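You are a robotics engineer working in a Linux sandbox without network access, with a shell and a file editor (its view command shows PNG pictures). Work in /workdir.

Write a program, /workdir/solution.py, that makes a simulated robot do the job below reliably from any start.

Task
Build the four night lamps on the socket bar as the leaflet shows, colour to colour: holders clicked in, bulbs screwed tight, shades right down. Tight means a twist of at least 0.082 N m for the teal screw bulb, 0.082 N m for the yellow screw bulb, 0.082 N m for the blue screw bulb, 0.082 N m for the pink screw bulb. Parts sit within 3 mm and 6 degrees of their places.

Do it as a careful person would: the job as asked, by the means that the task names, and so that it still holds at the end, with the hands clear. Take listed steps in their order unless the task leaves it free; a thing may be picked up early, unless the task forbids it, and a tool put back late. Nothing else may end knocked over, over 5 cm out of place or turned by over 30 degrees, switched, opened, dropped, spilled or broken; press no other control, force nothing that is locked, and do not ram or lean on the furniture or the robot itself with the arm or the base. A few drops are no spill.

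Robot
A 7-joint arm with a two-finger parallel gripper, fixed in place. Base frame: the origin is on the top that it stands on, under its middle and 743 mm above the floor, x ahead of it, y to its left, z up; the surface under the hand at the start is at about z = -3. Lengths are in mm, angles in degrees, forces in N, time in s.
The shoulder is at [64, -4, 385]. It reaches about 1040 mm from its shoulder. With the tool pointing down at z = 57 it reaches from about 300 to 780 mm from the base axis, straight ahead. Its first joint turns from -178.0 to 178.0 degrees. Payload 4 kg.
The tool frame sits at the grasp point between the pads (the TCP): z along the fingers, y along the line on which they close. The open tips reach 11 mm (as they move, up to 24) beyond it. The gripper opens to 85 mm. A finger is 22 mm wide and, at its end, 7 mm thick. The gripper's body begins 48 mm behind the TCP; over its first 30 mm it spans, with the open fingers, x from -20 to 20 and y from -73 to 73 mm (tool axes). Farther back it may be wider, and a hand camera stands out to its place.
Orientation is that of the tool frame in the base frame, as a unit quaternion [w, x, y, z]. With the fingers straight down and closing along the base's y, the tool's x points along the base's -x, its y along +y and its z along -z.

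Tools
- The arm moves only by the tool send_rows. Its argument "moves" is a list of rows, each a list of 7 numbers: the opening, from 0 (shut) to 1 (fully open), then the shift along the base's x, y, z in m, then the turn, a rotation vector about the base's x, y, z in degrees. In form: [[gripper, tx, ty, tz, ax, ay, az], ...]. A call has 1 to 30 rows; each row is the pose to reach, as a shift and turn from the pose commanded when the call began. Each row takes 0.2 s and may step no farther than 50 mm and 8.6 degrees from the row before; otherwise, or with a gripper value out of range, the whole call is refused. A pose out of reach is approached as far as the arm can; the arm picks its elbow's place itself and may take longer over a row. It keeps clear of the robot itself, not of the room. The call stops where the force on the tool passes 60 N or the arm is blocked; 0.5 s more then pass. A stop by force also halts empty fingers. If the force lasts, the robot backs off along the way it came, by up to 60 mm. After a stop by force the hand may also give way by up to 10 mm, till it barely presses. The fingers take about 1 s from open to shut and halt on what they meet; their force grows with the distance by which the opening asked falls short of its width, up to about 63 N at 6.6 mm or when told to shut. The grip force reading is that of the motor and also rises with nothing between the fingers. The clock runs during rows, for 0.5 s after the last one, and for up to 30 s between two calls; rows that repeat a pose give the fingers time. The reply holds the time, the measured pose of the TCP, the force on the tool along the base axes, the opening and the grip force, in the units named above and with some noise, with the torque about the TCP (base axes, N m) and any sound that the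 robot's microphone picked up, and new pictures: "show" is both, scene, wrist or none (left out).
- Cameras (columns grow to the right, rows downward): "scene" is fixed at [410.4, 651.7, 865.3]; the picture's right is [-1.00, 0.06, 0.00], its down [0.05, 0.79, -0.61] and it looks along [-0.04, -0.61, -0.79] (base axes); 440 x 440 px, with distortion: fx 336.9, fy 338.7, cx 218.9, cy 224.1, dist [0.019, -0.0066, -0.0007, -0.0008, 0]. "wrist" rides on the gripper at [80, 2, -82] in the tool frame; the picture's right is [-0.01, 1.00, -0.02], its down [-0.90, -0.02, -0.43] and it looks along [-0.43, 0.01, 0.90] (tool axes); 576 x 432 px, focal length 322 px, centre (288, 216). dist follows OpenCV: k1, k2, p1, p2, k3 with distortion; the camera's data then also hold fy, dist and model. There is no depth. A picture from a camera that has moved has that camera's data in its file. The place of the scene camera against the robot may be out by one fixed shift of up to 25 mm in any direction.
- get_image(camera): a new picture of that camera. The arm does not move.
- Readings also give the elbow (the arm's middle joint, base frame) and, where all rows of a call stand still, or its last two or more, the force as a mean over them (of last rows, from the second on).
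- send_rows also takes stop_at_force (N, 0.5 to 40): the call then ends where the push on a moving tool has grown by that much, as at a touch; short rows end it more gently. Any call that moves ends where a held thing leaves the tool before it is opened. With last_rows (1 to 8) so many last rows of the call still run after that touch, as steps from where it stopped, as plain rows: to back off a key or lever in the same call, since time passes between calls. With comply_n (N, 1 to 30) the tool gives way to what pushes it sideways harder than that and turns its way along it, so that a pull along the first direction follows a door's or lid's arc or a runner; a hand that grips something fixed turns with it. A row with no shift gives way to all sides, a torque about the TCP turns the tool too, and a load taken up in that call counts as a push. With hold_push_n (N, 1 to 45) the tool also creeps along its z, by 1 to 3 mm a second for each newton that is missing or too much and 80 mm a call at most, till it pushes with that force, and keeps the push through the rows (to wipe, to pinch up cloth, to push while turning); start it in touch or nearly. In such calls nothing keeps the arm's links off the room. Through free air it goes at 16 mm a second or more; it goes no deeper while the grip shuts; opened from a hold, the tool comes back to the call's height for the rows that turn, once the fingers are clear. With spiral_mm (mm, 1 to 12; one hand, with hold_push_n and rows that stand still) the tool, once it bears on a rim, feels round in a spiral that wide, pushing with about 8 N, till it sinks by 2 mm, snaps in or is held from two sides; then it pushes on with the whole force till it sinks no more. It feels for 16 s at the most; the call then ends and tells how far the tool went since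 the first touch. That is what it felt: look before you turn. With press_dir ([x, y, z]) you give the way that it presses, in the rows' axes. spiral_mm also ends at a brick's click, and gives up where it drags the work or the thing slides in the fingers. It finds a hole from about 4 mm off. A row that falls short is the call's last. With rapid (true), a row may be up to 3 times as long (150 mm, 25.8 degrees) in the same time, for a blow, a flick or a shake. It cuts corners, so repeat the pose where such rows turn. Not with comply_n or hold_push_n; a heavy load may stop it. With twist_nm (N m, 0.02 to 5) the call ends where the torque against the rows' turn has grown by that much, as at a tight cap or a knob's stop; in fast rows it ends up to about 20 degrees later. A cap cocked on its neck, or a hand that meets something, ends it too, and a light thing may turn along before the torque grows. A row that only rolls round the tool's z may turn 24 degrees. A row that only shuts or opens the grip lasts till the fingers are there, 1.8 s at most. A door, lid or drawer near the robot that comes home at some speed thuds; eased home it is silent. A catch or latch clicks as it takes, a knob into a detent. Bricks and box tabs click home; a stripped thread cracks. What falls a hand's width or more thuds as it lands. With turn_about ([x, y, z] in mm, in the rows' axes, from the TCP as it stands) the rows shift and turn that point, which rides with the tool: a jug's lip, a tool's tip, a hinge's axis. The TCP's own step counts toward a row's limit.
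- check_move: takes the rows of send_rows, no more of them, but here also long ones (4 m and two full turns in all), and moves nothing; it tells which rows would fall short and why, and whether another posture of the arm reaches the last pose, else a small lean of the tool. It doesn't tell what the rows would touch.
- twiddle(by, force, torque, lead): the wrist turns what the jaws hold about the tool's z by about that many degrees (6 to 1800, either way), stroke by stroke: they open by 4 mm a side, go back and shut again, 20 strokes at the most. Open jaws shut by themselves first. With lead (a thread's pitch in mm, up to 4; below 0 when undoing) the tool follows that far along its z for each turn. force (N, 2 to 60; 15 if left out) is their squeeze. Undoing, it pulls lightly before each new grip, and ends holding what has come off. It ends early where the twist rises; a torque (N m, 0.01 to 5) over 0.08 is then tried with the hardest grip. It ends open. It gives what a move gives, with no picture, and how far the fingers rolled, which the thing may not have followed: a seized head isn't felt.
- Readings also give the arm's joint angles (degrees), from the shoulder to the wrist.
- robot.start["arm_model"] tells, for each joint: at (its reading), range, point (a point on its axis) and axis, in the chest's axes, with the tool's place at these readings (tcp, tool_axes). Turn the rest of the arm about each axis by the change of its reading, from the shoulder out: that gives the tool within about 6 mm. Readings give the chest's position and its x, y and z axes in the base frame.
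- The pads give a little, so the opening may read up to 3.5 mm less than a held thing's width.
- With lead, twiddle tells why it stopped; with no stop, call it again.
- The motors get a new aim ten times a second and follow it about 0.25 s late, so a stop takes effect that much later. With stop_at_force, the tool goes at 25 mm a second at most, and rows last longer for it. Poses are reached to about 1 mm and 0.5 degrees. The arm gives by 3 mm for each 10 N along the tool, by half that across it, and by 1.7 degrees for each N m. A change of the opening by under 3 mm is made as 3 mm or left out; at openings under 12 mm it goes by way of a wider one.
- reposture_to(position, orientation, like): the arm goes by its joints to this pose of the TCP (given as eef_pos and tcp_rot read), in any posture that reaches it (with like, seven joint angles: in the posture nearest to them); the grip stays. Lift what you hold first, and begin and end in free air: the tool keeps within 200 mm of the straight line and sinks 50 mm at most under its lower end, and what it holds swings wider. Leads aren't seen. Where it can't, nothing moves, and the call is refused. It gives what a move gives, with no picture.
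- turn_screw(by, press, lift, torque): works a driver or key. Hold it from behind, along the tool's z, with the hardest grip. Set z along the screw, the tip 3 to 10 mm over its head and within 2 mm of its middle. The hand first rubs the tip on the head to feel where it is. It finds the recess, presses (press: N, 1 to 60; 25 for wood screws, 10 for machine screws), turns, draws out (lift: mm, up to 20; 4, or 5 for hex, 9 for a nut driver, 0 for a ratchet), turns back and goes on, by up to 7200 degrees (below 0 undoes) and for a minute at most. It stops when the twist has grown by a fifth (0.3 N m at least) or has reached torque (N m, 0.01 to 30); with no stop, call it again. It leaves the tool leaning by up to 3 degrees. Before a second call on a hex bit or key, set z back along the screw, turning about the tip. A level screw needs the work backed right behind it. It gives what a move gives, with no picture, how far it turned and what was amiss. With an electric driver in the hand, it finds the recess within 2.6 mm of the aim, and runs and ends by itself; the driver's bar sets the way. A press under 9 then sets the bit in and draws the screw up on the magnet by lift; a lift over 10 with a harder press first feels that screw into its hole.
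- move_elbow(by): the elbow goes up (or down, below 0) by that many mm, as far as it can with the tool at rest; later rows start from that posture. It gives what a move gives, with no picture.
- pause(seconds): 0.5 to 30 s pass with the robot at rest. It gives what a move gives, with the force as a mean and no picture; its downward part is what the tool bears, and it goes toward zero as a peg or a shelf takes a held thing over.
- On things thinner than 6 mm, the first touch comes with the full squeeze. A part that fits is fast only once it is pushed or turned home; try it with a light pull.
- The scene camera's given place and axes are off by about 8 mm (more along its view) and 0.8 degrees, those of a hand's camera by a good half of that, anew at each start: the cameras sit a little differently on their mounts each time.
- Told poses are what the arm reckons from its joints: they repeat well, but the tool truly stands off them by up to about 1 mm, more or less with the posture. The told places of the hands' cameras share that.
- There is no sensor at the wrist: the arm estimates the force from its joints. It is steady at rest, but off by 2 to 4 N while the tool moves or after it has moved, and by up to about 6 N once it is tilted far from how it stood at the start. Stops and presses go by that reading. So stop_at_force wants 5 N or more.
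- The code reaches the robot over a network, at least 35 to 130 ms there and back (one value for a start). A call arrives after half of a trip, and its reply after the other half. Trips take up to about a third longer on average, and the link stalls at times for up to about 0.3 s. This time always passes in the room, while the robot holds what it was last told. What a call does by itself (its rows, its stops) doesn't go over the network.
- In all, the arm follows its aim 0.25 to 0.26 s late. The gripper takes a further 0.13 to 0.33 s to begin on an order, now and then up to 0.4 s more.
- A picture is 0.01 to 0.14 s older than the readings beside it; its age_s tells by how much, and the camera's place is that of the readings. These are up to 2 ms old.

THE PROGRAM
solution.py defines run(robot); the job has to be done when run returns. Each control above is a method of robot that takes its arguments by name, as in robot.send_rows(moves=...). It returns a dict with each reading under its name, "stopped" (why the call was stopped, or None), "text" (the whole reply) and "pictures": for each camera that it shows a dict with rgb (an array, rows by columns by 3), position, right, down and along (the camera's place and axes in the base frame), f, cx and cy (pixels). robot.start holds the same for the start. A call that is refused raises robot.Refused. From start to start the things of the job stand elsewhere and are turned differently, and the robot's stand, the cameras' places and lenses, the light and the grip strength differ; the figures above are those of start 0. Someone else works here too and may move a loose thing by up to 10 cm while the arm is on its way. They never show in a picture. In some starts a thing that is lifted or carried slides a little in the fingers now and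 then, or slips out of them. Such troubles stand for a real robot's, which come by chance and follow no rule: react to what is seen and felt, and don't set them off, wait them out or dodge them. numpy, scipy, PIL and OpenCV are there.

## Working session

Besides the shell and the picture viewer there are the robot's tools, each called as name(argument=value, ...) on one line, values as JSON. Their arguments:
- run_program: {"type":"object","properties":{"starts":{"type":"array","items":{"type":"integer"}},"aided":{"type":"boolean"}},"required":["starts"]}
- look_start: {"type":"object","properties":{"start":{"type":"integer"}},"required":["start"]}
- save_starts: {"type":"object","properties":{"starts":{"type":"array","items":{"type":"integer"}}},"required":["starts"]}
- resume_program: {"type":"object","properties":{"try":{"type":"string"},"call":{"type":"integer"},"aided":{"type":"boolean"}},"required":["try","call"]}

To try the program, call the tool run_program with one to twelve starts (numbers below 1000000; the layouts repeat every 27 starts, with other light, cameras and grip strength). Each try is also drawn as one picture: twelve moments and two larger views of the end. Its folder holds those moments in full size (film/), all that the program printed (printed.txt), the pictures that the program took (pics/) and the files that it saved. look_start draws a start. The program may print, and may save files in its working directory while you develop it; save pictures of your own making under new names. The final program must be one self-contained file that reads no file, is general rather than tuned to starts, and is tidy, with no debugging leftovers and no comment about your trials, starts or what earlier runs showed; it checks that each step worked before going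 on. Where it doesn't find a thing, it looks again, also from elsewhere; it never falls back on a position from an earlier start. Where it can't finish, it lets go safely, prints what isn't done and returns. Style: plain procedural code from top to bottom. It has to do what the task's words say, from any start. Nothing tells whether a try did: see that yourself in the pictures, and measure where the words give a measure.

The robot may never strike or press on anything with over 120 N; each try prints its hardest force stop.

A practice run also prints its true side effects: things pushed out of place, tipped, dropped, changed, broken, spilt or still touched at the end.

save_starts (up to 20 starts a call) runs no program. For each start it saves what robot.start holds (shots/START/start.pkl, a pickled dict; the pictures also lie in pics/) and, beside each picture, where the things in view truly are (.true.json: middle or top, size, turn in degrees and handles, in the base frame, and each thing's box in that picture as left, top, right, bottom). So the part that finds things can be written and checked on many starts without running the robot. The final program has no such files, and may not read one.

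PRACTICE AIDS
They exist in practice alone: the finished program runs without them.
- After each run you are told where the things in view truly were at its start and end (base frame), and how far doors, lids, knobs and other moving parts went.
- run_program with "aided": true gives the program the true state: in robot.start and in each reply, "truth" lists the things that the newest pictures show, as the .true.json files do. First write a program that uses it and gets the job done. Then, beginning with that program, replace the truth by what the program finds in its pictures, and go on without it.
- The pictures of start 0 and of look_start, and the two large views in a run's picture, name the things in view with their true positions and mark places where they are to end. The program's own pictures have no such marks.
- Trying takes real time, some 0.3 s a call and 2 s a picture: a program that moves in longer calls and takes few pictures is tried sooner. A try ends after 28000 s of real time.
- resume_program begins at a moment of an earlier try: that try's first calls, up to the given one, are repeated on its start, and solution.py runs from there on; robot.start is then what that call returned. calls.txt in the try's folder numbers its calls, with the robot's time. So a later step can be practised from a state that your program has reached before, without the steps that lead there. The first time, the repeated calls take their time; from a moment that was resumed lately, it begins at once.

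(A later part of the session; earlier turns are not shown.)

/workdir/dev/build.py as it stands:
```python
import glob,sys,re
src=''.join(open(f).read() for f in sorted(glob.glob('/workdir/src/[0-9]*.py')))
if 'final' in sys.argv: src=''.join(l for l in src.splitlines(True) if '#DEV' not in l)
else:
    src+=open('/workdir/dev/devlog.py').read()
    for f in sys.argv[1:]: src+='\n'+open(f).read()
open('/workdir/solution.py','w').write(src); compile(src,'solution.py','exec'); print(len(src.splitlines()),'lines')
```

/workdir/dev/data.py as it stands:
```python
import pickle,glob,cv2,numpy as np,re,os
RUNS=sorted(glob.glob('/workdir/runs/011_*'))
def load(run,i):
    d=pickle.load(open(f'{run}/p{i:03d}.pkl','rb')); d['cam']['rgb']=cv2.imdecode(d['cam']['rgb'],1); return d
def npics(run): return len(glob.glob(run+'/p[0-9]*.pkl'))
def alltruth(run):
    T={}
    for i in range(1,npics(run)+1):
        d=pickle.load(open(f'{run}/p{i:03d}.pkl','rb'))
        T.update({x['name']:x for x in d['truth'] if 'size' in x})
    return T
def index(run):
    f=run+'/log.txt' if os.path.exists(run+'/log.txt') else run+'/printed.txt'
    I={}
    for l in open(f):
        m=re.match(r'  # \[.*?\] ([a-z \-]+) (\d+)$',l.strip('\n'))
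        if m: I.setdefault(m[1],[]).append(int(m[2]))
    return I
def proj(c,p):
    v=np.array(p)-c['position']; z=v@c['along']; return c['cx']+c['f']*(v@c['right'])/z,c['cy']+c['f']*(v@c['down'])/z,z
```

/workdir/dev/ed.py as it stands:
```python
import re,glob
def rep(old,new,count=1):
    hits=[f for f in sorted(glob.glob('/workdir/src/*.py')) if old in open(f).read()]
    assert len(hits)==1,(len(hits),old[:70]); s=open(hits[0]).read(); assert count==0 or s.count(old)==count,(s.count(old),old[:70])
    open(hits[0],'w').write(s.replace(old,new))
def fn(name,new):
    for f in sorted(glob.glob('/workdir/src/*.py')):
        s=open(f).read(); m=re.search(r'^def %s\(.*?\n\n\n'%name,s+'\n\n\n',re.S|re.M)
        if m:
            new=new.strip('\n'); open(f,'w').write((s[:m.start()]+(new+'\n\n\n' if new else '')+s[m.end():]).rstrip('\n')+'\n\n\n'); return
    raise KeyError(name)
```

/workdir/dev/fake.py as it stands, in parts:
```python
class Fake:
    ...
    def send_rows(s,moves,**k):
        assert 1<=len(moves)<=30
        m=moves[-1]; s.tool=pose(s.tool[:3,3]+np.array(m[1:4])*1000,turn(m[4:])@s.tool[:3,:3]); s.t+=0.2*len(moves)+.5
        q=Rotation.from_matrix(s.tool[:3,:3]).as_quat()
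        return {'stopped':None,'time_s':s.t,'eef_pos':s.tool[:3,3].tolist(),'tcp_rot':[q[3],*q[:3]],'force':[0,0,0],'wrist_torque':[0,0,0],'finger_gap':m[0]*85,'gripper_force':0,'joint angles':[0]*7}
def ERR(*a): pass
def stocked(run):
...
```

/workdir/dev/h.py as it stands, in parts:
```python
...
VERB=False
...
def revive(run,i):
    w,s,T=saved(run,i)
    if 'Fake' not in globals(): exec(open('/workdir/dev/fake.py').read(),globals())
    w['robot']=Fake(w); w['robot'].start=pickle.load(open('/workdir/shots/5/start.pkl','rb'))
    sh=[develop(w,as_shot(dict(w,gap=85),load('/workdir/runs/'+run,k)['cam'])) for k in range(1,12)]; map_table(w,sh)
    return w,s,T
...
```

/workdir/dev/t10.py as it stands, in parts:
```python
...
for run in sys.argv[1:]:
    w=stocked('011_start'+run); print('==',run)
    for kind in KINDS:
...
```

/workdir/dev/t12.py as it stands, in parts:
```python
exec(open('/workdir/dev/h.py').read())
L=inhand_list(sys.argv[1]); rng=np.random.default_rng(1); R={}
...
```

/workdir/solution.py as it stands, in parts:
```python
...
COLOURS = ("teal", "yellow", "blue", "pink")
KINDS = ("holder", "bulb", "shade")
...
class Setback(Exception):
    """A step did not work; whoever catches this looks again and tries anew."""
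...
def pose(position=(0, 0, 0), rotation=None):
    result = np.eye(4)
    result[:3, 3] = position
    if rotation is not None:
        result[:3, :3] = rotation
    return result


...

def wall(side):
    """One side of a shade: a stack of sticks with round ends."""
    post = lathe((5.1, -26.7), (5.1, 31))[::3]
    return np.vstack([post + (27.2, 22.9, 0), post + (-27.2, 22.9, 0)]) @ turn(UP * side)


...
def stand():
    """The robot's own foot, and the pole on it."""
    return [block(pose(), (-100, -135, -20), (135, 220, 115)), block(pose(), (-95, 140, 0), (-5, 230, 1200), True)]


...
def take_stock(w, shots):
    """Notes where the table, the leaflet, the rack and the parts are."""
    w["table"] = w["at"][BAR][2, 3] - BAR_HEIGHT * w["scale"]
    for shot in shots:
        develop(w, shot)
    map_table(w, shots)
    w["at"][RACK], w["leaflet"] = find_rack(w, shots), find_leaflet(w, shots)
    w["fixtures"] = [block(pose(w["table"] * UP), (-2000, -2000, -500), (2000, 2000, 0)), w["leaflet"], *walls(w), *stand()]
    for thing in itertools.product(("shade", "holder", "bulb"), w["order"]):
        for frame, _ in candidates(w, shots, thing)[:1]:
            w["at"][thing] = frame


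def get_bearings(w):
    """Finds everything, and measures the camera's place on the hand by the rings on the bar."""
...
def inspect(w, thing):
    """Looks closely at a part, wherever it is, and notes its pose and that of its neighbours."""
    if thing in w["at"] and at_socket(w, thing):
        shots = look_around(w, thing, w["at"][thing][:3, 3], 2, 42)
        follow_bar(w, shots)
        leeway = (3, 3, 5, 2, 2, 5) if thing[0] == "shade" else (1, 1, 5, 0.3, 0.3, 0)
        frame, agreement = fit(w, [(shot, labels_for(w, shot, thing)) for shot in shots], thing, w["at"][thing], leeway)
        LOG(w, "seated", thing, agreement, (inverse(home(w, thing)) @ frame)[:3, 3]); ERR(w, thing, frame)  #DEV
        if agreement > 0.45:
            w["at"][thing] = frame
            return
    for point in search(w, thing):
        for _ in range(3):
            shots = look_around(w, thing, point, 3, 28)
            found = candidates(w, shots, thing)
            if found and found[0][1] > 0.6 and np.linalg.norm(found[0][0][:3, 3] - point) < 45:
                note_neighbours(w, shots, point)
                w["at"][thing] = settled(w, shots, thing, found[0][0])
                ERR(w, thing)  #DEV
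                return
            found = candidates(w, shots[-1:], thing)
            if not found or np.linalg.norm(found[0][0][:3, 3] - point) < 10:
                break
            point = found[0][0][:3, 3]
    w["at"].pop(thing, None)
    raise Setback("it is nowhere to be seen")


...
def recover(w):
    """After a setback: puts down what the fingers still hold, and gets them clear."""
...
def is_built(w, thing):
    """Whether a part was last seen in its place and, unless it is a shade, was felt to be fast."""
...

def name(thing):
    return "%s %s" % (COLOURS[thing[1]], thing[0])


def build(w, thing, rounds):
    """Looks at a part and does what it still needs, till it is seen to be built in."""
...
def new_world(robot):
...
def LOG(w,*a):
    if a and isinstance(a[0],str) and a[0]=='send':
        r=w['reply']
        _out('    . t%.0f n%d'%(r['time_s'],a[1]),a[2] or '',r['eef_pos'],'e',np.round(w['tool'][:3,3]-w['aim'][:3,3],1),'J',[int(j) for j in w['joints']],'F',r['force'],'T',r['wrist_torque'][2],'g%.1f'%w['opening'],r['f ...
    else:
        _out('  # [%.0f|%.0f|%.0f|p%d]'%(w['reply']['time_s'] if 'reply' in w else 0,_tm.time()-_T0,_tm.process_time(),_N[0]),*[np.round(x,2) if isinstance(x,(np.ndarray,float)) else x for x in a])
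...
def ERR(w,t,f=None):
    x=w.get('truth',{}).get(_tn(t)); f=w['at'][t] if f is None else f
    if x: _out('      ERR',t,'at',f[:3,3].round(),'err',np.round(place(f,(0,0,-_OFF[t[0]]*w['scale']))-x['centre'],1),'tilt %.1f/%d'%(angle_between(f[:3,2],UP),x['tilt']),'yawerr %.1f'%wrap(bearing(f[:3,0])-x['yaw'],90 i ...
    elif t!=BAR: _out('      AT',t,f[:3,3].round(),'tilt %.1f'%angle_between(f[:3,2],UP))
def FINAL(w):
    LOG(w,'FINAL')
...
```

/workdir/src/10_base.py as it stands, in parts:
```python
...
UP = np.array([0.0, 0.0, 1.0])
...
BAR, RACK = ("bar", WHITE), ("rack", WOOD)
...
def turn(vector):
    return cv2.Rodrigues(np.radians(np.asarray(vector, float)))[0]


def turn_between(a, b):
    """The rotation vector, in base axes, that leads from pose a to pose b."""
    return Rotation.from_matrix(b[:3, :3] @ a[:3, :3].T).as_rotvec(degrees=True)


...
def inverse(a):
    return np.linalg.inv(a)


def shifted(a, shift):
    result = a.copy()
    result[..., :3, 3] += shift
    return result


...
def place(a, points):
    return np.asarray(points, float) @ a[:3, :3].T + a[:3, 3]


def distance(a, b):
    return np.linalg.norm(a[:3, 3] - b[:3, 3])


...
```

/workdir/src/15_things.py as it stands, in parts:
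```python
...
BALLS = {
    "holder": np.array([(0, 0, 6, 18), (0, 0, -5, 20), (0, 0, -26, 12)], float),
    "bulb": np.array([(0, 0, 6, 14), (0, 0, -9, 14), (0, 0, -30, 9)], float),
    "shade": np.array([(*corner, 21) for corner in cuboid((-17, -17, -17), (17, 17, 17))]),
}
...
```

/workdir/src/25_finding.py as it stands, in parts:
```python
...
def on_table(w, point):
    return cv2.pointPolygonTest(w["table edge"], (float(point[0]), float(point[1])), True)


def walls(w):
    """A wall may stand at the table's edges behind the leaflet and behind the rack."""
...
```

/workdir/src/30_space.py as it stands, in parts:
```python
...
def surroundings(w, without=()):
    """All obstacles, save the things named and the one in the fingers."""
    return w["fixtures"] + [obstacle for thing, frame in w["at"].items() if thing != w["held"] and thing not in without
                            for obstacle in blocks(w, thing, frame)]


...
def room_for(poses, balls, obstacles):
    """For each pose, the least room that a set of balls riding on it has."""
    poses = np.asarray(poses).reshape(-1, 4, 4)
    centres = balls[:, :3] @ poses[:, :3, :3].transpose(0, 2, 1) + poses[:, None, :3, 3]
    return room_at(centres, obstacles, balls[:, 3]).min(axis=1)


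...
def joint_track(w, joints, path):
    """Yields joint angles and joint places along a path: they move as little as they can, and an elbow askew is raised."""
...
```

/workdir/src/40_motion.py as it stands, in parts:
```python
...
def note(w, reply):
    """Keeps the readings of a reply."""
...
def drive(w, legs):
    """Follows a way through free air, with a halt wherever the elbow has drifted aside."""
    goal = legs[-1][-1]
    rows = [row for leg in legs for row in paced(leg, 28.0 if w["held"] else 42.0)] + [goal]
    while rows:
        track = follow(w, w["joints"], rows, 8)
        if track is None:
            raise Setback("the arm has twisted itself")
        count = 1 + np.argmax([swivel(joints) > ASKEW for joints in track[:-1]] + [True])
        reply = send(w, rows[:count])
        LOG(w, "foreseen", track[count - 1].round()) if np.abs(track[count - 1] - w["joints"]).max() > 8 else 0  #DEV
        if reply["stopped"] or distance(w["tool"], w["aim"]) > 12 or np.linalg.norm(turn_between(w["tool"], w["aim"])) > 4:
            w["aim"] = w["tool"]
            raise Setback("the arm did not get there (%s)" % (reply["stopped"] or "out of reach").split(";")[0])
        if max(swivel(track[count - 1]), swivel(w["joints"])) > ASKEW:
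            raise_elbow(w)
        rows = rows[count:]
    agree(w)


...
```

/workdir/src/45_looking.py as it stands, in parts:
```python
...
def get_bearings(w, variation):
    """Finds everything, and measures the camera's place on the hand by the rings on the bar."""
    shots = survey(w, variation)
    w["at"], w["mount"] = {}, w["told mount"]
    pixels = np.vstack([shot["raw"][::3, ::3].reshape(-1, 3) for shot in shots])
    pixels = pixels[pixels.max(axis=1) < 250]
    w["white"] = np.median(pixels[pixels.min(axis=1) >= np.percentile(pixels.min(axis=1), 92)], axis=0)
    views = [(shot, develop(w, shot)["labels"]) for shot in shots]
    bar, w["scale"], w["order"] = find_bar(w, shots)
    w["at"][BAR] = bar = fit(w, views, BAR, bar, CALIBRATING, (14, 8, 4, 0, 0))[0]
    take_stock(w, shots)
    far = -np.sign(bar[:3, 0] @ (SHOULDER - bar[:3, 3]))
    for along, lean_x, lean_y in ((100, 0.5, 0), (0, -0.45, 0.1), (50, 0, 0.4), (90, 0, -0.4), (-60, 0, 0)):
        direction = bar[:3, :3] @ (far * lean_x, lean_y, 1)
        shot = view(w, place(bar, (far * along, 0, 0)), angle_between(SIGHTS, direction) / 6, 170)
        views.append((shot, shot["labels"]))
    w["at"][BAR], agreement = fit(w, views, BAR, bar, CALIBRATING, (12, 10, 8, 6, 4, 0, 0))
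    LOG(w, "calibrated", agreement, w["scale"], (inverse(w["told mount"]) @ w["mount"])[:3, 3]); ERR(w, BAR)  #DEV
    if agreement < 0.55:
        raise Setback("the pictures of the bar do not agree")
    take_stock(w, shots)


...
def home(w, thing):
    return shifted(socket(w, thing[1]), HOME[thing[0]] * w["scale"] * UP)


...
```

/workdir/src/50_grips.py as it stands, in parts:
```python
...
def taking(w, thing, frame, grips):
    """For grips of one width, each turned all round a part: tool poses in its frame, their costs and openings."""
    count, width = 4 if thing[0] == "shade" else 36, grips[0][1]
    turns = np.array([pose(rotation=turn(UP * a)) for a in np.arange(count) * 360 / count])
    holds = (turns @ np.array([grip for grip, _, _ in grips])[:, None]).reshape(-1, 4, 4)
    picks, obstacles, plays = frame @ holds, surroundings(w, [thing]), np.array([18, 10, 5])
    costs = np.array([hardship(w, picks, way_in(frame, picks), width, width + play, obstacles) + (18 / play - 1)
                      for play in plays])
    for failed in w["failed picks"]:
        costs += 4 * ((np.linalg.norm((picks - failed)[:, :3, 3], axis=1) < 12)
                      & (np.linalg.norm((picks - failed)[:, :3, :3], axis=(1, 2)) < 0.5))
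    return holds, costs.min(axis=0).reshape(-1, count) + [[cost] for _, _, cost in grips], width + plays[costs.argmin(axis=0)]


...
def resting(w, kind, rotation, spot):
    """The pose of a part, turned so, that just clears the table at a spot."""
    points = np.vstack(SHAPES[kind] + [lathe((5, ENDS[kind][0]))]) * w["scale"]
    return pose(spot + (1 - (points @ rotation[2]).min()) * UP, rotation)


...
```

```bash
cd /workdir && cat > /tmp/e.py <<'EOF'
exec(open('/workdir/dev/ed.py').read())
rep('''    """Looks closely at a part, wherever it is, and notes its pose and that of its neighbours."""''',
    '''    """Looks closely at a part, wherever it is, and notes its pose and its neighbours'. Tells whether it was found."""''')
rep('''            w["at"][thing] = frame
            return
    for point in search''','''            w["at"][thing] = frame
            return True
    for point in search''')
rep('''                ERR(w, thing)  #DEV
                return
''','''                ERR(w, thing)  #DEV
                return True
''')
rep('''    raise Setback("it is nowhere to be seen")''','''    print("%s: it is nowhere to be seen" % name(thing))
    return False''')
fn('name','')
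rep('''def wall(side):''','''def name(thing):
    return "%s %s" % (COLOURS[thing[1]], thing[0])


def wall(side):''')
fn('run','''
def find_the_work(w):
    """Gets the bearings, from other places if need be. Tells whether that worked."""
    for variation in (0, 1, -0.5):
        try:
            get_bearings(w, variation)
            return True
        except (Setback, w["robot"].Refused) as setback:
            print("looking round: %s" % setback)
            LOG(w, "SETBACK", setback)  #DEV
            w["at"], w["fixtures"], w["table"], w["mount"] = {}, stand(), 0.0, w["told mount"]
    return False


def stand_back(w):
    """Ends with empty fingers, high over the table."""
    for _ in range(3):
        try:
            return recover(w)
        except (Setback, w["robot"].Refused) as setback:
            print("standing back: %s" % setback)
            LOG(w, "SETBACK", setback)  #DEV


def run(robot):
    w = new_world(robot)
    if not find_the_work(w):
        print("Not done: the socket bar and its parts were not found, so no lamp is built.")
        return
    for step, kind in enumerate(KINDS):
        ready = [(kind, colour) for colour in w["order"] if step == 0 or is_built(w, (KINDS[step - 1], colour))]
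        ready.sort(key=lambda thing: w["at"].get(thing, pose())[2, 2] > 0.7)
        for thing in ready * 2:
            if not is_built(w, thing):
                build(w, thing, 7)
    for thing in ready:
        if is_built(w, thing):
            build(w, thing, 3)
    stand_back(w)
    undone = [name(thing) for thing in itertools.product(KINDS, w["order"]) if not is_built(w, thing)]
    FINAL(w)  #DEV
    print("Not done: " + ", ".join(undone) if undone else "All four lamps are built.")
''')
rep('''    w["at"], w["mount"] = {}, w["told mount"]
    pixels''','''    pixels''')
EOF
python3 /tmp/e.py; python3 dev/build.py; cat > dev/flakes.py <<'EOF'
import ast,builtins,sys,symtable
src=open('/workdir/solution.py').read(); t=symtable.symtable(src,'s','exec')
G={s.get_name() for s in t.get_symbols() if s.is_assigned() or s.is_imported() or s.is_namespace()}|set(dir(builtins))
used=set()
def walk(x):
    for s in x.get_symbols():
        if s.is_global() and s.is_referenced():
            used.add(s.get_name())
            if s.get_name() not in G: print('undefined',x.get_name(),s.get_name())
        if x.get_type()=='function' and s.is_local() and not s.is_referenced() and s.get_name()[0] not in '_.' and not any(s.get_name() in [q.get_name() for q in c.get_symbols()] for c in x.get_children()): print('unused local',x.get_name(),s.get_name())
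    for c in x.get_children(): walk(c)
walk(t)
print('unused',sorted(G-used-set(dir(builtins))))
T=ast.parse(src); D={n.name:n for n in T.body if isinstance(n,ast.FunctionDef)}
for n in ast.walk(T):
    if isinstance(n,ast.Call) and isinstance(n.func,ast.Name) and n.func.id in D and not any(isinstance(a,ast.Starred) for a in n.args):
        a=D[n.func.id].args; k=len(n.args)+len([x for x in n.keywords if x.arg in [y.arg for y in a.args]])
        if k<len(a.args)-len(a.defaults) or (len(n.args)>len(a.args) and not a.vararg): print('args',n.func.id,n.lineno)
print('longest',max(map(len,[l for l in src.splitlines() if '#DEV' not in l][:1700])))
EOF
python3 dev/flakes.py; cat src/25_finding.py
```

```text
1801 lines
unused local solid w
unused local solid frame
unused local outline beside
unused local edge_strength pixels
unused local edge_strength image
unused local clearest w
unused local clearest around
unused local match reaches
unused local with_pins across
unused local with_pins stripes
unused local with_pins roll
unused local find_bar w
unused local find_bar views
unused local top_view w
unused local top_view points
unused local print_points sift
unused local find_leaflet foot
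unused local find_leaflet up
unused local pad_points gap
unused local blocks w
unused local blocks frame
unused local surroundings without
unused local paced pace
unused local taking obstacles
unused local plans openings
unused local plan_to_move limit
unused local plan_to_move cost
unused local strokes grip
unused local put_aside spot
unused local sit_in_hand across
unused local sit_in_hand shifts
unused local run step
unused local run kind
unused ['run', 'wall']
longest 130
def edge_strength(w, shot, thing, frame, shifts):
    """For each of some shifts of a held part, how strong a picture's edges are along its whole outline."""
    thread = [place(frame, THREAD * w["scale"])] if thing[0] == "bulb" else []
    points, normals = outline(w, shot, solid(w, thing, frame) + thread)
    pixels = project(w, shot, points + shifts[..., None, :])[0]
    image = np.sqrt(cv2.GaussianBlur(shot["rgb"], (0, 0), 1.0))
    across, along = [np.linalg.norm(sample(image, pixels + way) - sample(image, pixels - way), axis=-1)
                     for way in (normals, normals[:, ::-1] * (1, -1))]
    return np.tanh(np.maximum(across - 1.5 * along, 0) / 0.06).mean(axis=-1)


# ---------------------------------------------------------------- finding things in pictures

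def spots(w, views, colour):
    """Places where blobs of a colour lie, each with its size and the number of pictures that agree on it."""
    sights = []
    for number, (shot, labels) in enumerate(views):
        _, _, stats, centres = cv2.connectedComponentsWithStats((labels == colour).astype(np.uint8))
        eye = camera(w, shot)
        for area, ray in zip(stats[1:, cv2.CC_STAT_AREA], rays(w, shot, centres[1:])):
            spread = np.sqrt(area * (ray @ eye[:3, 2]) ** 3) / shot["focal"]
            if ray[2] < -0.3 and spread * eye[2, 3] / -ray[2] > 14:
                sights.append((number, spread, *eye[:3, 3], *ray))
    sights = np.array(sights).reshape(-1, 8)
    spreads, eyes, ways = sights[:, 1], sights[:, 2:5], sights[:, 5:]
    heights = w["table"] + np.arange(0, 125, 4.0)
    ranges = (heights - eyes[:, 2:]) / ways[:, 2:]
    points, sizes = eyes[:, None] + ranges[..., None] * ways[:, None], ranges * spreads[:, None]
    offsets = points[:, :, None] - eyes
    misses = np.linalg.norm(np.cross(offsets, ways), axis=-1) / (6 + 0.1 * np.abs(sizes[..., None]))
    ratios = np.log(np.linalg.norm(offsets, axis=-1) * spreads / np.maximum(sizes[..., None], 1) + 1e-9) / 0.5
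    votes = np.exp(-misses ** 2 - ratios ** 2) * (1 - np.abs(heights - w["table"] - 25) / 2000)[:, None]
    result, unused = [], np.ones(len(sights), bool)
    while unused.any():
        support = votes @ unused * unused[:, None]
        best = np.unravel_index(np.argmax(support - ~unused[:, None]), support.shape)
        result.append((points[best], sizes[best], support[best]))
        unused &= votes[best] < 0.1
        unused[best[0]] = False
    return result


def clearest(w, views, point, count):
    """The pictures that show a point best: near, uncovered and from different sides."""
    around = point + np.array([20 * heading(a) for a in range(0, 360, 45)])
    sights = np.array([camera(w, shot)[:3, 3] - point for shot, _ in views])
    worth = np.array([np.mean(sample(shot["labels"], project(w, shot, around)[0], HIDDEN) != HIDDEN) ** 2
                      for shot, _ in views]) / np.linalg.norm(sights, axis=1)
    chosen = []
    while len(chosen) < count and worth.max() > 0:
        best = np.argmax(worth)
        chosen.append(views[best])
        worth *= np.clip(angle_between(sights, sights[best]) / 25, 0.05, 1)
        worth[best] = 0
    return chosen


def match(w, views, thing, point):
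    """The pose of a part near a point, whichever way it rests, and its agreement."""
    views = clearest(w, views, point, 4)
    if not views:
        return pose(point), 0.0
    trials = [(pose(point, rest), 0, leeway, odds) for rest, leeway, odds in RESTS[thing[0]]]
    for count, reaches in ((4, (10, 6, 3, 0)), (1, (5, 3, 0, 0))):
        trials = [(*fit(w, views, thing, frame, leeway, reaches), leeway, odds) for frame, _, leeway, odds in trials]
        worth = [agreement * odds * (1 + 0.4 * in_rack(w, thing, frame)) for frame, agreement, _, odds in trials]
        trials = [trials[i] for i in np.argsort(worth)[::-1][:count]]
    return trials[0][:2]


def in_rack(w, thing, frame):
    """Whether a part stands upright over the rack, as high as it does in its hole."""
    x, y, z = place(inverse(w["at"][RACK]), frame[:3, 3]) / w["scale"]
    return (thing[0] in IN_RACK and abs(x) < 70 and abs(y) < 120 and abs(z - IN_RACK[thing[0]]) < 4
            and angle_between(frame[:3, 2], UP) < 6)


def candidates(w, shots, thing):
    """Poses at which the pictures may show a part, each with its agreement, the likeliest first."""
    views = [(shot, labels_for(w, shot, thing)) for shot in shots]
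    smallest, largest = BLOB_SIZES[thing[0]]
    found = []
    for point, size, support in spots(w, views, thing[1]):
        if smallest < size < largest and len(found) < 4 and room_at(point, [w["leaflet"]]) > 4 and on_table(w, point) > 0:
            frame, agreement = match(w, views, thing, point)
            found.append((frame, agreement * min(1, 0.55 + 0.25 * support)))
    LOG(w, "candidates", thing, [(round(float(a), 2), f[:3, 3].round().tolist()) for f, a in found])  #DEV
    return sorted([entry for entry in found if entry[1] > 0.35], key=lambda entry: -entry[1])


def with_pins(w, shots, frame):
    """Rolls a lying holder's pose about its axis till its two pins lie between edges in the pictures."""
    rolls = np.arange(180)
    pins = np.array([[side * PIN_OFFSET * heading(roll) + z * UP for side in (-1, 1) for z in range(-32, -19)]
                     for roll in rolls])
    points, score = place(frame, pins * w["scale"]), np.zeros(len(rolls))
    for shot in shots:
        across = unit(np.cross(frame[:3, 2], points - camera(w, shot)[:3, 3]))
        stripes = [sample(shot["rgb"], project(w, shot, points + across * offset * w["scale"])[0])
                   for offset in (-2.6, -1.3, 1.3, 2.6)]
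        steps = [np.linalg.norm(np.log((stripes[i] + 0.05) / (stripes[i + 1] + 0.05)) @ (np.eye(3) - 0.25), axis=-1)
                 for i in (0, 2)]
        score += np.sqrt(np.sqrt(steps[0] * steps[1])).mean(axis=1)
    return frame @ pose(rotation=turn(UP * rolls[np.argmax(score)]))


def right_way_up(w, shots, thing, frame):
    """Of a shade's two ends only the top shows its colour: turns its pose over if the pictures say so."""
    turned_over, votes = frame @ pose(4.3 * w["scale"] * UP, FINGERS_DOWN), 0.0
    rim = np.vstack([np.linspace((23, -20, 31), (23, 20, 31), 6) @ turn(UP * side) for side in (0, 90, 180, 270)])
    for (sign, trial), shot in itertools.product(((1, frame), (-1, turned_over)), shots):
        points = place(trial, rim * w["scale"])
        facing = trial[:3, 2] @ unit(camera(w, shot)[:3, 3] - points.mean(axis=0))
        seen = sample(shot["labels"], project(w, shot, points)[0], HIDDEN)
        votes += sign * max(facing - 0.2, 0) * (np.mean(seen == thing[1]) - 0.6 * np.mean(seen != HIDDEN))
    return frame if votes >= 0 else turned_over


def find_bar(w, shots):
    """Finds the row of four evenly spaced colours: the bar's rough pose, its size and the order of its colours."""
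    views = [(shot, shot["labels"]) for shot in shots]
    choices = [[point for point, size, support in spots(w, views, colour) if size > 18 and support > 1.3][:6]
               for colour in range(len(COLOURS))]
    rows = []
    for points in map(np.array, itertools.product(*choices)):
        along = np.linalg.svd(points - points.mean(axis=0))[2][0]
        order = np.argsort(points @ along)
        stretch, middle = np.polyfit(SOCKETS, points[order], 1)
        if 0.8 < np.linalg.norm(stretch) < 1.2:
            error = np.abs(points[order] - middle - np.outer(SOCKETS, stretch))[:, :2].max()
            rows.append((error, order.tolist(), stretch, middle))
    if not rows or min(row[0] for row in rows) > 15:
        raise Setback("the socket bar is not in sight")
    _, order, stretch, middle = min(rows, key=lambda row: row[0])
    return pose(middle, turn(UP * bearing(stretch))), np.linalg.norm(stretch), order


def top_view(w, shots, label, height):
    """A map of a level plane: for each cell, how many pictures show the label there, and how many show it at all."""
    points = np.dstack([MAP_CELLS, np.full(MAP_CELLS.shape[:2], height)])
    seen = np.array([sample(shot["labels"], project(w, shot, points)[0], HIDDEN) for shot in shots])
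    return np.sum(seen == label, axis=0), np.sum(seen != HIDDEN, axis=0)


def patches(mask, width):
    """The outlines of a map's patches that are at least so many cells wide, the largest first."""
    mask = cv2.morphologyEx(mask.astype(np.uint8), cv2.MORPH_OPEN, np.ones((width, width), np.uint8))
    borders = sorted(cv2.findContours(mask, cv2.RETR_EXTERNAL, cv2.CHAIN_APPROX_NONE)[0], key=cv2.contourArea)
    return [MAP_CELLS[border[:, 0, 1], border[:, 0, 0]] for border in borders[::-1]]


def map_table(w, shots):
    """Notes where the table ends and, for each cell, how much bare table lies around it."""
    bare, seen = top_view(w, shots, TABLE, w["table"])
    bare = cv2.medianBlur((bare > 0.4 * seen).astype(np.uint8), 3)
    areas = [patch for patch in patches(bare, 7) if cv2.contourArea(patch) > 150 ** 2]
    if not areas:
        raise Setback("the table is not in sight")
    w["table edge"] = cv2.boxPoints(cv2.minAreaRect(np.vstack(areas)))
    w["bare"] = cv2.distanceTransform(bare, cv2.DIST_L2, 5) * MAP_STEP


def on_table(w, point):
    return cv2.pointPolygonTest(w["table edge"], (float(point[0]), float(point[1])), True)


def walls(w):
    """A wall may stand at the table's edges behind the leaflet and behind the rack."""
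    result, corners = [], np.pad(w["table edge"], ((0, 0), (0, 1)))
    for middle in (corners + np.roll(corners, 1, axis=0)) / 2:
        outward = unit(middle - corners.mean(axis=0))
        if max(outward @ unit(-w["leaflet"][0][:3, 2] * (1, 1, 0)), outward @ unit((w["at"][RACK] - w["at"][BAR])[:3, 3])) > 0.7:
            result.append(block(pose(middle, turn(UP * bearing(outward))), (5, -2000, -100), (500, 2000, 2000)))
    return result


def find_rack(w, shots):
    """Fits the board with the two rails to each patch of wood and keeps the best."""
    views = [(shot, shot["labels"]) for shot in shots]
    wood, seen = top_view(w, shots, WOOD, w["table"] + 15)
    trials = []
    for patch in patches(wood > 0.3 * seen, 3)[:5]:
        middle, sides, angle = cv2.minAreaRect(patch)
        if 110 < min(sides) and max(sides) < 330 and on_table(w, middle) > 0:
            for yaw in angle + 90 * (sides[0] > sides[1]) + np.array([0, 180]):
                start = pose((*middle, w["table"]), turn(UP * yaw))
                trials.append(fit(w, clearest(w, views, start[:3, 3], 5), RACK, start, FLAT, (20, 12, 6, 0, 0)))
    LOG(w, "rack", [(round(float(a), 2), f[:3, 3].round().tolist()) for f, a in trials])  #DEV
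    frame, agreement = max(trials, key=lambda trial: trial[1], default=(None, 0))
    if agreement < 0.4:
        raise Setback("the bulb board is not in sight")
    return frame


def print_points(w, shots):
    """Points in space of the fine detail that pairs of pictures share."""
    sift, matcher = cv2.SIFT_create(700), cv2.BFMatcher()
    features = [sift.detectAndCompute(cv2.cvtColor(shot["raw"], cv2.COLOR_RGB2GRAY),
                                      (shot["labels"] != HIDDEN).astype(np.uint8)) for shot in shots]
    points = [np.zeros((0, 3))]
    for (a, (keys_a, marks_a)), (b, (keys_b, marks_b)) in itertools.combinations(zip(shots, features), 2):
        base = camera(w, b)[:3, 3] - camera(w, a)[:3, 3]
        if min(len(keys_a), len(keys_b)) < 2 or not 70 < np.linalg.norm(base) < 400:
            continue
        pairs = [first for first, second in matcher.knnMatch(marks_a, marks_b, 2) if first.distance < 0.8 * second.distance]
        from_a = rays(w, a, np.array([keys_a[pair.queryIdx].pt for pair in pairs]).reshape(-1, 2))
        from_b = rays(w, b, np.array([keys_b[pair.trainIdx].pt for pair in pairs]).reshape(-1, 2))
        across = np.cross(from_a, from_b)
        ranges = np.sum(np.cross(base, from_b) * across, axis=1) / (np.sum(across ** 2, axis=1) + 1e-9)
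        meet = (np.abs(unit(across) @ base) < 2.5) & (ranges > 100) & (ranges < 900)
        points.append(camera(w, a)[:3, 3] + ranges[meet, None] * from_a[meet])
    return np.vstack(points)


def find_leaflet(w, shots):
    """The leaflet on its easel as an obstacle: the steep plane that holds the most print, as far as it is paper."""
    points = print_points(w, shots)
    points = points[points[:, 2] > w["table"] + 15]
    if len(points) < 30:
        raise Setback("the leaflet is not in sight")
    a, b, c = points[np.random.default_rng(0).integers(len(points), size=(3, 1500))]
    normals = unit(np.cross(b - a, c - a))
    near = np.abs(points @ normals.T - np.sum(normals * a, axis=1)) < 4
    points = points[near[:, np.argmax(near.sum(axis=0) * (np.abs(np.abs(normals[:, 2]) - 0.5) < 0.3))]]
    middle = points.mean(axis=0)
    normal = np.linalg.svd(points - middle, full_matrices=False)[2][2]
    normal *= np.sign(normal[2])
    across = unit(np.cross(UP, normal))
    upward = np.cross(normal, across)
    frame = pose(middle - upward * (middle[2] - w["table"]) / upward[2], np.column_stack([across, upward, normal]))
    marks = np.arange(-360, 360, 4.0)
    foot = place(frame, [[(mark, up, 0) for mark in marks] for up in range(8, 130, 6)])
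    seen = np.vstack([sample(shot["labels"], project(w, shot, foot)[0], HIDDEN) for shot in shots])
    paper = np.sum(seen == WHITE, axis=0) / np.maximum(np.sum(seen != HIDDEN, axis=0), 1)
    balance = np.cumsum(paper - 0.45 * np.median(paper[np.abs(marks) < 60]))
    left, right = marks[np.argmin(balance[marks < 0])], marks[marks >= 0][np.argmax(balance[marks >= 0])]
    LOG(w, "leaflet", len(points), frame[:3, 3], left, right)  #DEV
    return block(frame, (left - 4, -120, -0.4 * (right - left)), (right + 6, 0.76 * (right - left), 2))
```

```bash
cd /workdir && cat > dev/ksim.py <<'EOF'
exec(open('/workdir/dev/h.py').read()); exec(open('/workdir/dev/fake.py').read())
import traceback
class KFake:
    class Refused(Exception): pass
    def __init__(s,w): s.w=w; s.tool=w['tool'].copy(); s.t=0; s.block=0; s.j=np.array(w['joints'],float); s.gap=85.; s.n=0; s.elbows=0; s.reps=0; s.worst=np.zeros(7); s.room=99
    def reply(s):
        q=Rotation.from_matrix(s.tool[:3,:3]).as_quat(); s.n+=1
        return {'stopped':None,'time_s':s.t,'eef_pos':s.tool[:3,3].tolist(),'tcp_rot':[q[3],*q[:3]],'force':[0,0,0],'wrist_torque':[0,0,0.5*(s.block>s.asked)],'finger_gap':s.gap,'gripper_force':0,'joint angles':s.j.tolist(),'heard':'snap'}
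    def send_rows(s,moves,**k):
        global ASKEW
        assert 1<=len(moves)<=30
        P=[pose(s.tool[:3,3]+np.array(m[1:4])*1000,turn(m[4:])@s.tool[:3,:3]) for m in moves]
        for a,b in zip([s.tool]+P,P):
            if distance(a,b)>50 or np.linalg.norm(turn_between(a,b))>8.6: print('REFUSED',distance(a,b),np.linalg.norm(turn_between(a,b))); raise s.Refused('step')
        keep,ASKEW=ASKEW,999; T=[j for j,_ in joint_track(s.w,s.j,P+P[-1:])]; ASKEW=keep
        s.worst=np.maximum(s.worst,np.abs(T).max(0)); s.j=T[-1]; s.tool=P[-1]; s.t+=0.2*len(moves)+.5; s.asked=moves[-1][0]*85; s.gap=max(s.asked,s.block)
        return s.reply()
    def move_elbow(s,by):
        global ASKEW
        keep,ASKEW=ASKEW,12; s.j=list(joint_track(s.w,s.j,[s.tool]))[-1][0]; ASKEW=keep; s.elbows+=1; return s.reply()
    def reposture_to(s,position,orientation,like):
        s.tool=pose(position,Rotation.from_quat(np.roll(orientation,-1)).as_matrix()); s.j=list(joint_track(s.w,like,[s.tool]*3))[-1][0]; s.reps+=1; return s.reply()
def picture(w): return {'tool':w['tool']}
def labels_for(*a): return None
def fit(w,v,t,f,*a): return f,1.0
def follow_bar(*a): return True
def sit_in_hand(*a): pass
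def candidates(w,shots,t): return [(w['at'][t],0.9)]
def note_neighbours(*a): pass
def with_pins(w,s,f): return f
def right_way_up(w,s,t,f): return f
_take,_screw,_set,_lay=take,screw_in,set_in,lay_down
def take(w,t,pick,width,opening): w['robot'].block=width; _take(w,t,pick,width,opening)
def screw_in(w,t): w['robot'].block=26*w['scale']; _screw(w,t)
def set_in(w,yaw):
    t=w['held']; _set(w,yaw); w['at'][t]=shifted(home(w,t),6.5*UP*(t[0]=='bulb'))
def lay_down(w,put): t=w['held']; _lay(w,put); EV.append('laid '+name(t))
EV=[]
def LOG(w,*a):
    if a[0] in('CRASH',): print(*a)
    if a[0] in('foreseen',): EV.append(a[0])
    if VERB and a[0]!='send': print('   #',*[np.round(x,2) if isinstance(x,(np.ndarray,float)) else x for x in a])
def FINAL(w): pass
def prepare(run,seed,wild):
    w=stocked('011_start'+run); w.update({'upset':False,'failed picks':[],'laid':set()}); S=w['robot'].start
    w['fixtures']=[w['fixtures'][0],w['leaflet'],*walls(w),*stand()]
    w['robot']=KFake(w); w['robot'].start=S; w['robot'].asked=85; note(w,w['robot'].send_rows([[1,0,0,0,0,0,0]]*3))
    rng=np.random.default_rng(seed)
    def lie(t,p):
        tilt={'holder':105,'bulb':100,'shade':rng.choice([0,90,90,180])}[t[0]]
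        w['at'][t]=resting(w,t[0],turn(UP*rng.uniform(0,360))@turn((0,tilt,0))@turn(UP*(rng.uniform(0,360) if t[0]!='shade' else 0)),np.array([p[0],p[1],w['table']-1]))
    for t,f in list(w['at'].items()):
        if seed and t[0] in KINDS and f[2,2]<0.7: lie(t,f[:3,3])
    if wild:
        T=[t for t in w['at'] if t[0] in KINDS]
        for k in rng.choice(len(T),wild,replace=False):
            t=T[k]
            while True:
                a=rng.uniform(); p=a*w['at'][t][:3,3]+(1-a)*home(w,t)[:3,3]+rng.normal(0,50,3); old=w['at'][t]; lie(t,p)
                if on_table(w,p)>30 and room_for(w['at'][t],BALLS[t[0]],surroundings(w,[t])[1:])[0]>0: break
                w['at'][t]=old
    return w
if __name__=='__main__':
    wild=int(sys.argv[1]); VERB='v' in sys.argv
    for seed in eval(sys.argv[2]):
        for r in [a for a in sys.argv[3:] if a!='v'] or '31 32 36 39 42 45 46 47 48 50 51 52'.split():
            W=prepare(r,seed,wild); new_world=lambda robot:W; find_the_work=lambda w:True; EV.clear(); t0=time.process_time(); A=dict(W['at'])
            print('==',r,seed,flush=True); run(W['robot']); R=W['robot']
            for t in A:
                if t[0] in KINDS and not is_built(W,t) and (t[0]=='holder' or is_built(W,(KINDS[KINDS.index(t[0])-1],t[1]))): f=W['at'][t]; print('   FAILED',name(t),f[:3,3].round(),f[:3,2],'bar',place(inverse(W['at'][BAR]),f[:3,3]).round(),'rack',place(inverse(W['at'][RACK]),f[:3,3]).round())
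            print('   t%.0f calls %d elbows %d reps %d cpu %.0f'%(R.t,R.n,R.elbows,R.reps,time.process_time()-t0),R.worst.round(),EV,flush=True)
EOF
export OMP_NUM_THREADS=1 OPENBLAS_NUM_THREADS=1; timeout 560 python3 dev/ksim.py 0 '[0]' 31 52 46 2>&1 | tail -40
```

```text
== 31 0
blue holder: the arm has twisted itself
blue holder: the arm has twisted itself
All four lamps are built.
   t876 calls 421 elbows 18 reps 5 cpu 50 [111.  85.  45. 142. 179. 107. 174.] ['laid blue holder', 'laid teal bulb', 'laid blue bulb']
== 52 0
All four lamps are built.
   t956 calls 450 elbows 15 reps 3 cpu 85 [ 96.  85.  79. 141. 140. 111.  97.] ['laid yellow holder', 'laid teal bulb', 'laid blue bulb', 'laid pink bulb']
== 46 0
yellow holder: the arm has twisted itself
teal bulb: the arm has twisted itself
All four lamps are built.
   t942 calls 459 elbows 23 reps 5 cpu 61 [110.  82.  54. 143. 155. 104. 146.] ['laid yellow holder', 'laid blue holder', 'laid teal bulb', 'laid teal bulb', 'laid blue bulb']
```

```bash
cd /workdir && export OMP_NUM_THREADS=1 OPENBLAS_NUM_THREADS=1; cat > /tmp/k1.py <<'EOF'
import sys; __name__='x'
exec(open('/workdir/dev/ksim.py').read())
_f=follow
def follow(w,j,path,slack=0):
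    r=_f(w,j,path,slack)
    if r is None and slack==8:
        print('TWIST',[f.name for f in traceback.extract_stack()][3:-1],np.round(j))
        T,P=map(np.array,zip(*joint_track(w,j,path))); print(T.round()[::2])
    return r
_d=drive
def drive(w,legs):
    j=np.array(w['joints'])
    try: _d(w,legs)
    except Setback:
        print('planned from',j.round()); print(_f(w,j,sum(legs,[]))[::3].round()); raise
for r in ('31','46'):
    W=prepare(r,0,0); new_world=lambda robot:W; find_the_work=lambda w:True; run(W['robot'])
EOF
python3 /tmp/k1.py 2>&1 | head -130
```

```text
TWIST ['bring', 'take', 'take', 'travel', 'drive', 'drive'] [ 59.  53. -11.  87.   9.  58.  45.]
[[  57.   51.  -12.   91.    8.   54.   46.]
 [  46.   48.  -18.  104.    1.   34.   51.]
 [  31.   51.  -29.  117.   -3.   13.   58.]
 [  39.   52.   -9.  129. -116.   30.  171.]
 [  37.   64.   -3.  137. -132.   60.  195.]
 [  33.   77.   -3.  140. -132.   79.  208.]]
planned from [ 59.  53. -11.  87.   9.  58.  45.]
[[ 59.  53. -11.  87.   9.  58.  45.]
 [ 59.  53. -11.  87.   9.  58.  45.]
 [ 53.  50. -14.  96.   5.  47.  47.]
 [ 42.  48. -21. 108.  -0.  28.  53.]
 [ 28.  52. -32. 119.  -3.   7.  59.]
 [ 39.  53.  -7. 130.  60. -34.  -4.]
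 [ 37.  65.  -3. 138.  48. -62.  16.]
 [ 33.  77.  -3. 140.  48. -79.  28.]
 [ 33.  77.  -3. 140.  48. -79.  28.]]
blue holder: the arm has twisted itself
TWIST ['bring', 'take', 'take', 'travel', 'drive', 'drive'] [ 58.  53. -12.  87.  11.  59.  44.]
[[  56.   51.  -13.   91.    9.   54.   44.]
 [  45.   48.  -20.  104.    3.   34.   49.]
 [  31.   51.  -30.  117.   -1.   12.   56.]
 [  39.   52.   -9.  129. -116.   30.  171.]
 [  37.   64.   -3.  137. -132.   60.  195.]
 [  33.   77.   -3.  140. -132.   79.  208.]]
planned from [ 58.  53. -12.  87.  11.  59.  44.]
[[ 58.  53. -12.  87.  11.  59.  44.]
 [ 58.  53. -12.  87.  11.  59.  44.]
 [ 52.  50. -15.  96.   7.  47.  46.]
 [ 41.  48. -22. 108.   2.  28.  51.]
 [ 28.  53. -33. 119.  -1.   7.  57.]
 [ 39.  53.  -7. 130.  60. -34.  -4.]
 [ 37.  65.  -3. 138.  48. -62.  17.]
 [ 32.  77.  -3. 140.  48. -79.  28.]
 [ 32.  77.  -3. 140.  48. -79.  28.]]
blue holder: the arm has twisted itself
All four lamps are built.
TWIST ['bring', 'take', 'take', 'travel', 'drive', 'drive'] [ 40.  50.  13. 104. -43.  49.  62.]
[[ 41.  49.  15. 104. -42.  47.  61.]
 [ 45.  47.  21. 106. -37.  40.  58.]
 [ 48.  47.  26. 107. -34.  34.  57.]
 [ 54.  46.  23. 111. -42.  25.  50.]
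 [ 56.  45.  12. 116. -56.  10.  46.]
 [ 42.  49. -21. 119. -58. -17.  38.]
 [ 38.  58. -39. 123. -45. -37.  16.]
 [ 55.  58. -26. 127. -21. -43. -28.]
 [ 57.  68. -35. 130. -17. -60. -40.]
 [ 74.  67. -18. 132.  -6. -67. -72.]
 [ 77.  61. -15. 133. -16. -60. -67.]
 [ 83.  57.  -8. 133. -30. -52. -60.]
 [ 89.  57.   0. 133. -43. -47. -51.]
 [ 95.  61.   8. 131. -57. -45. -41.]
 [ 99.  65.  13. 130. -67. -44. -35.]]
planned from [ 40.  50.  13. 104. -43.  49.  62.]
[[ 40.  50.  13. 104. -43.  49.  62.]
 [ 41.  49.  15. 104. -41.  47.  61.]
 [ 45.  47.  22. 106. -37.  40.  58.]
 [ 48.  47.  26. 107. -35.  34.  57.]
 [ 55.  46.  23. 112. -44.  23.  49.]
 [ 56.  45.  10. 116. -58.   8.  46.]
 [ 41.  49. -22. 120. -57. -18.  37.]
 [ 51.  52. -20. 124. -28. -27. -10.]
 [ 52.  60. -31. 127. -25. -45. -22.]
 [ 69.  62. -19. 130.  -9. -57. -59.]
 [ 70.  69. -24. 132.  -7. -68. -65.]
 [ 74.  61. -20. 133. -23. -60. -59.]
 [ 79.  57. -13. 133. -37. -54. -51.]
 [ 85.  58.  -5. 132. -51. -51. -41.]
 [ 90.  62.   2. 130. -64. -52. -33.]
 [ 92.  65.   3. 129. -69. -53. -30.]]
yellow holder: the arm has twisted itself
TWIST ['bring', 'set_in', 'set_in', 'line_up', 'travel', 'drive', 'drive'] [  4.  69. -21. 130.  52. -42.  33.]
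[[   4.   69.  -21.  129.   53.  -41.   32.]
 [   3.   69.  -23.  126.   56.  -37.   28.]
 [   2.   61.  -26.  128.   55.  -25.   18.]
 [  -4.   56.  -35.  130.   57.   -4.    5.]
 [  19.   43.   -4.  131.  114.  -22.  -64.]
 [  31.   39.   12.  131.  130.  -30.  -86.]
 [  40.   39.   24.  131.  142.  -36. -101.]
 [  48.   40.   34.  132.  151.  -40. -113.]
 [  54.   45.   42.  132.  159.  -44. -122.]
 [  41.   43.   24.  132.  182.  -43. -153.]
 [  41.   44.   23.  124.  182.  -48. -153.]
 [  40.   46.   23.  115.  181.  -56. -152.]
 [  38.   49.   22.  104.  181.  -63. -152.]
 [  37.   53.   22.   93.  180.  -70. -151.]
 [  36.   57.   22.   81.  179.  -78. -150.]
 [  34.   61.   21.   72.  179.  -84. -150.]]
planned from [  4.  69. -21. 130.  52. -42.  33.]
[[  4.  69. -21. 130.  52. -42.  33.]
 [  3.  69. -22. 128.  54. -39.  31.]
 [  2.  65. -24. 127.  55. -31.  23.]
 [ -3.  56. -34. 130.  57.  -6.   6.]
 [ 23.  41.   1. 131. -60.  25. 108.]
 [ 39.  38.  22. 131. -39.  35.  81.]
 [ 50.  41.  37. 132. -26.  42.  63.]
 [ 39.  42.  21. 132.   5.  43.  24.]
 [ 39.  43.  21. 125.   4.  48.  25.]
 [ 38.  46.  20. 114.   3.  56.  26.]
 [ 37.  49.  20. 103.   2.  64.  27.]
 [ 35.  54.  19.  90.   2.  72.  28.]
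 [ 34.  59.  19.  77.   1.  81.  28.]
 [ 33.  61.  19.  72.   1.  84.  28.]]
teal bulb: the arm has twisted itself
All four lamps are built.
```

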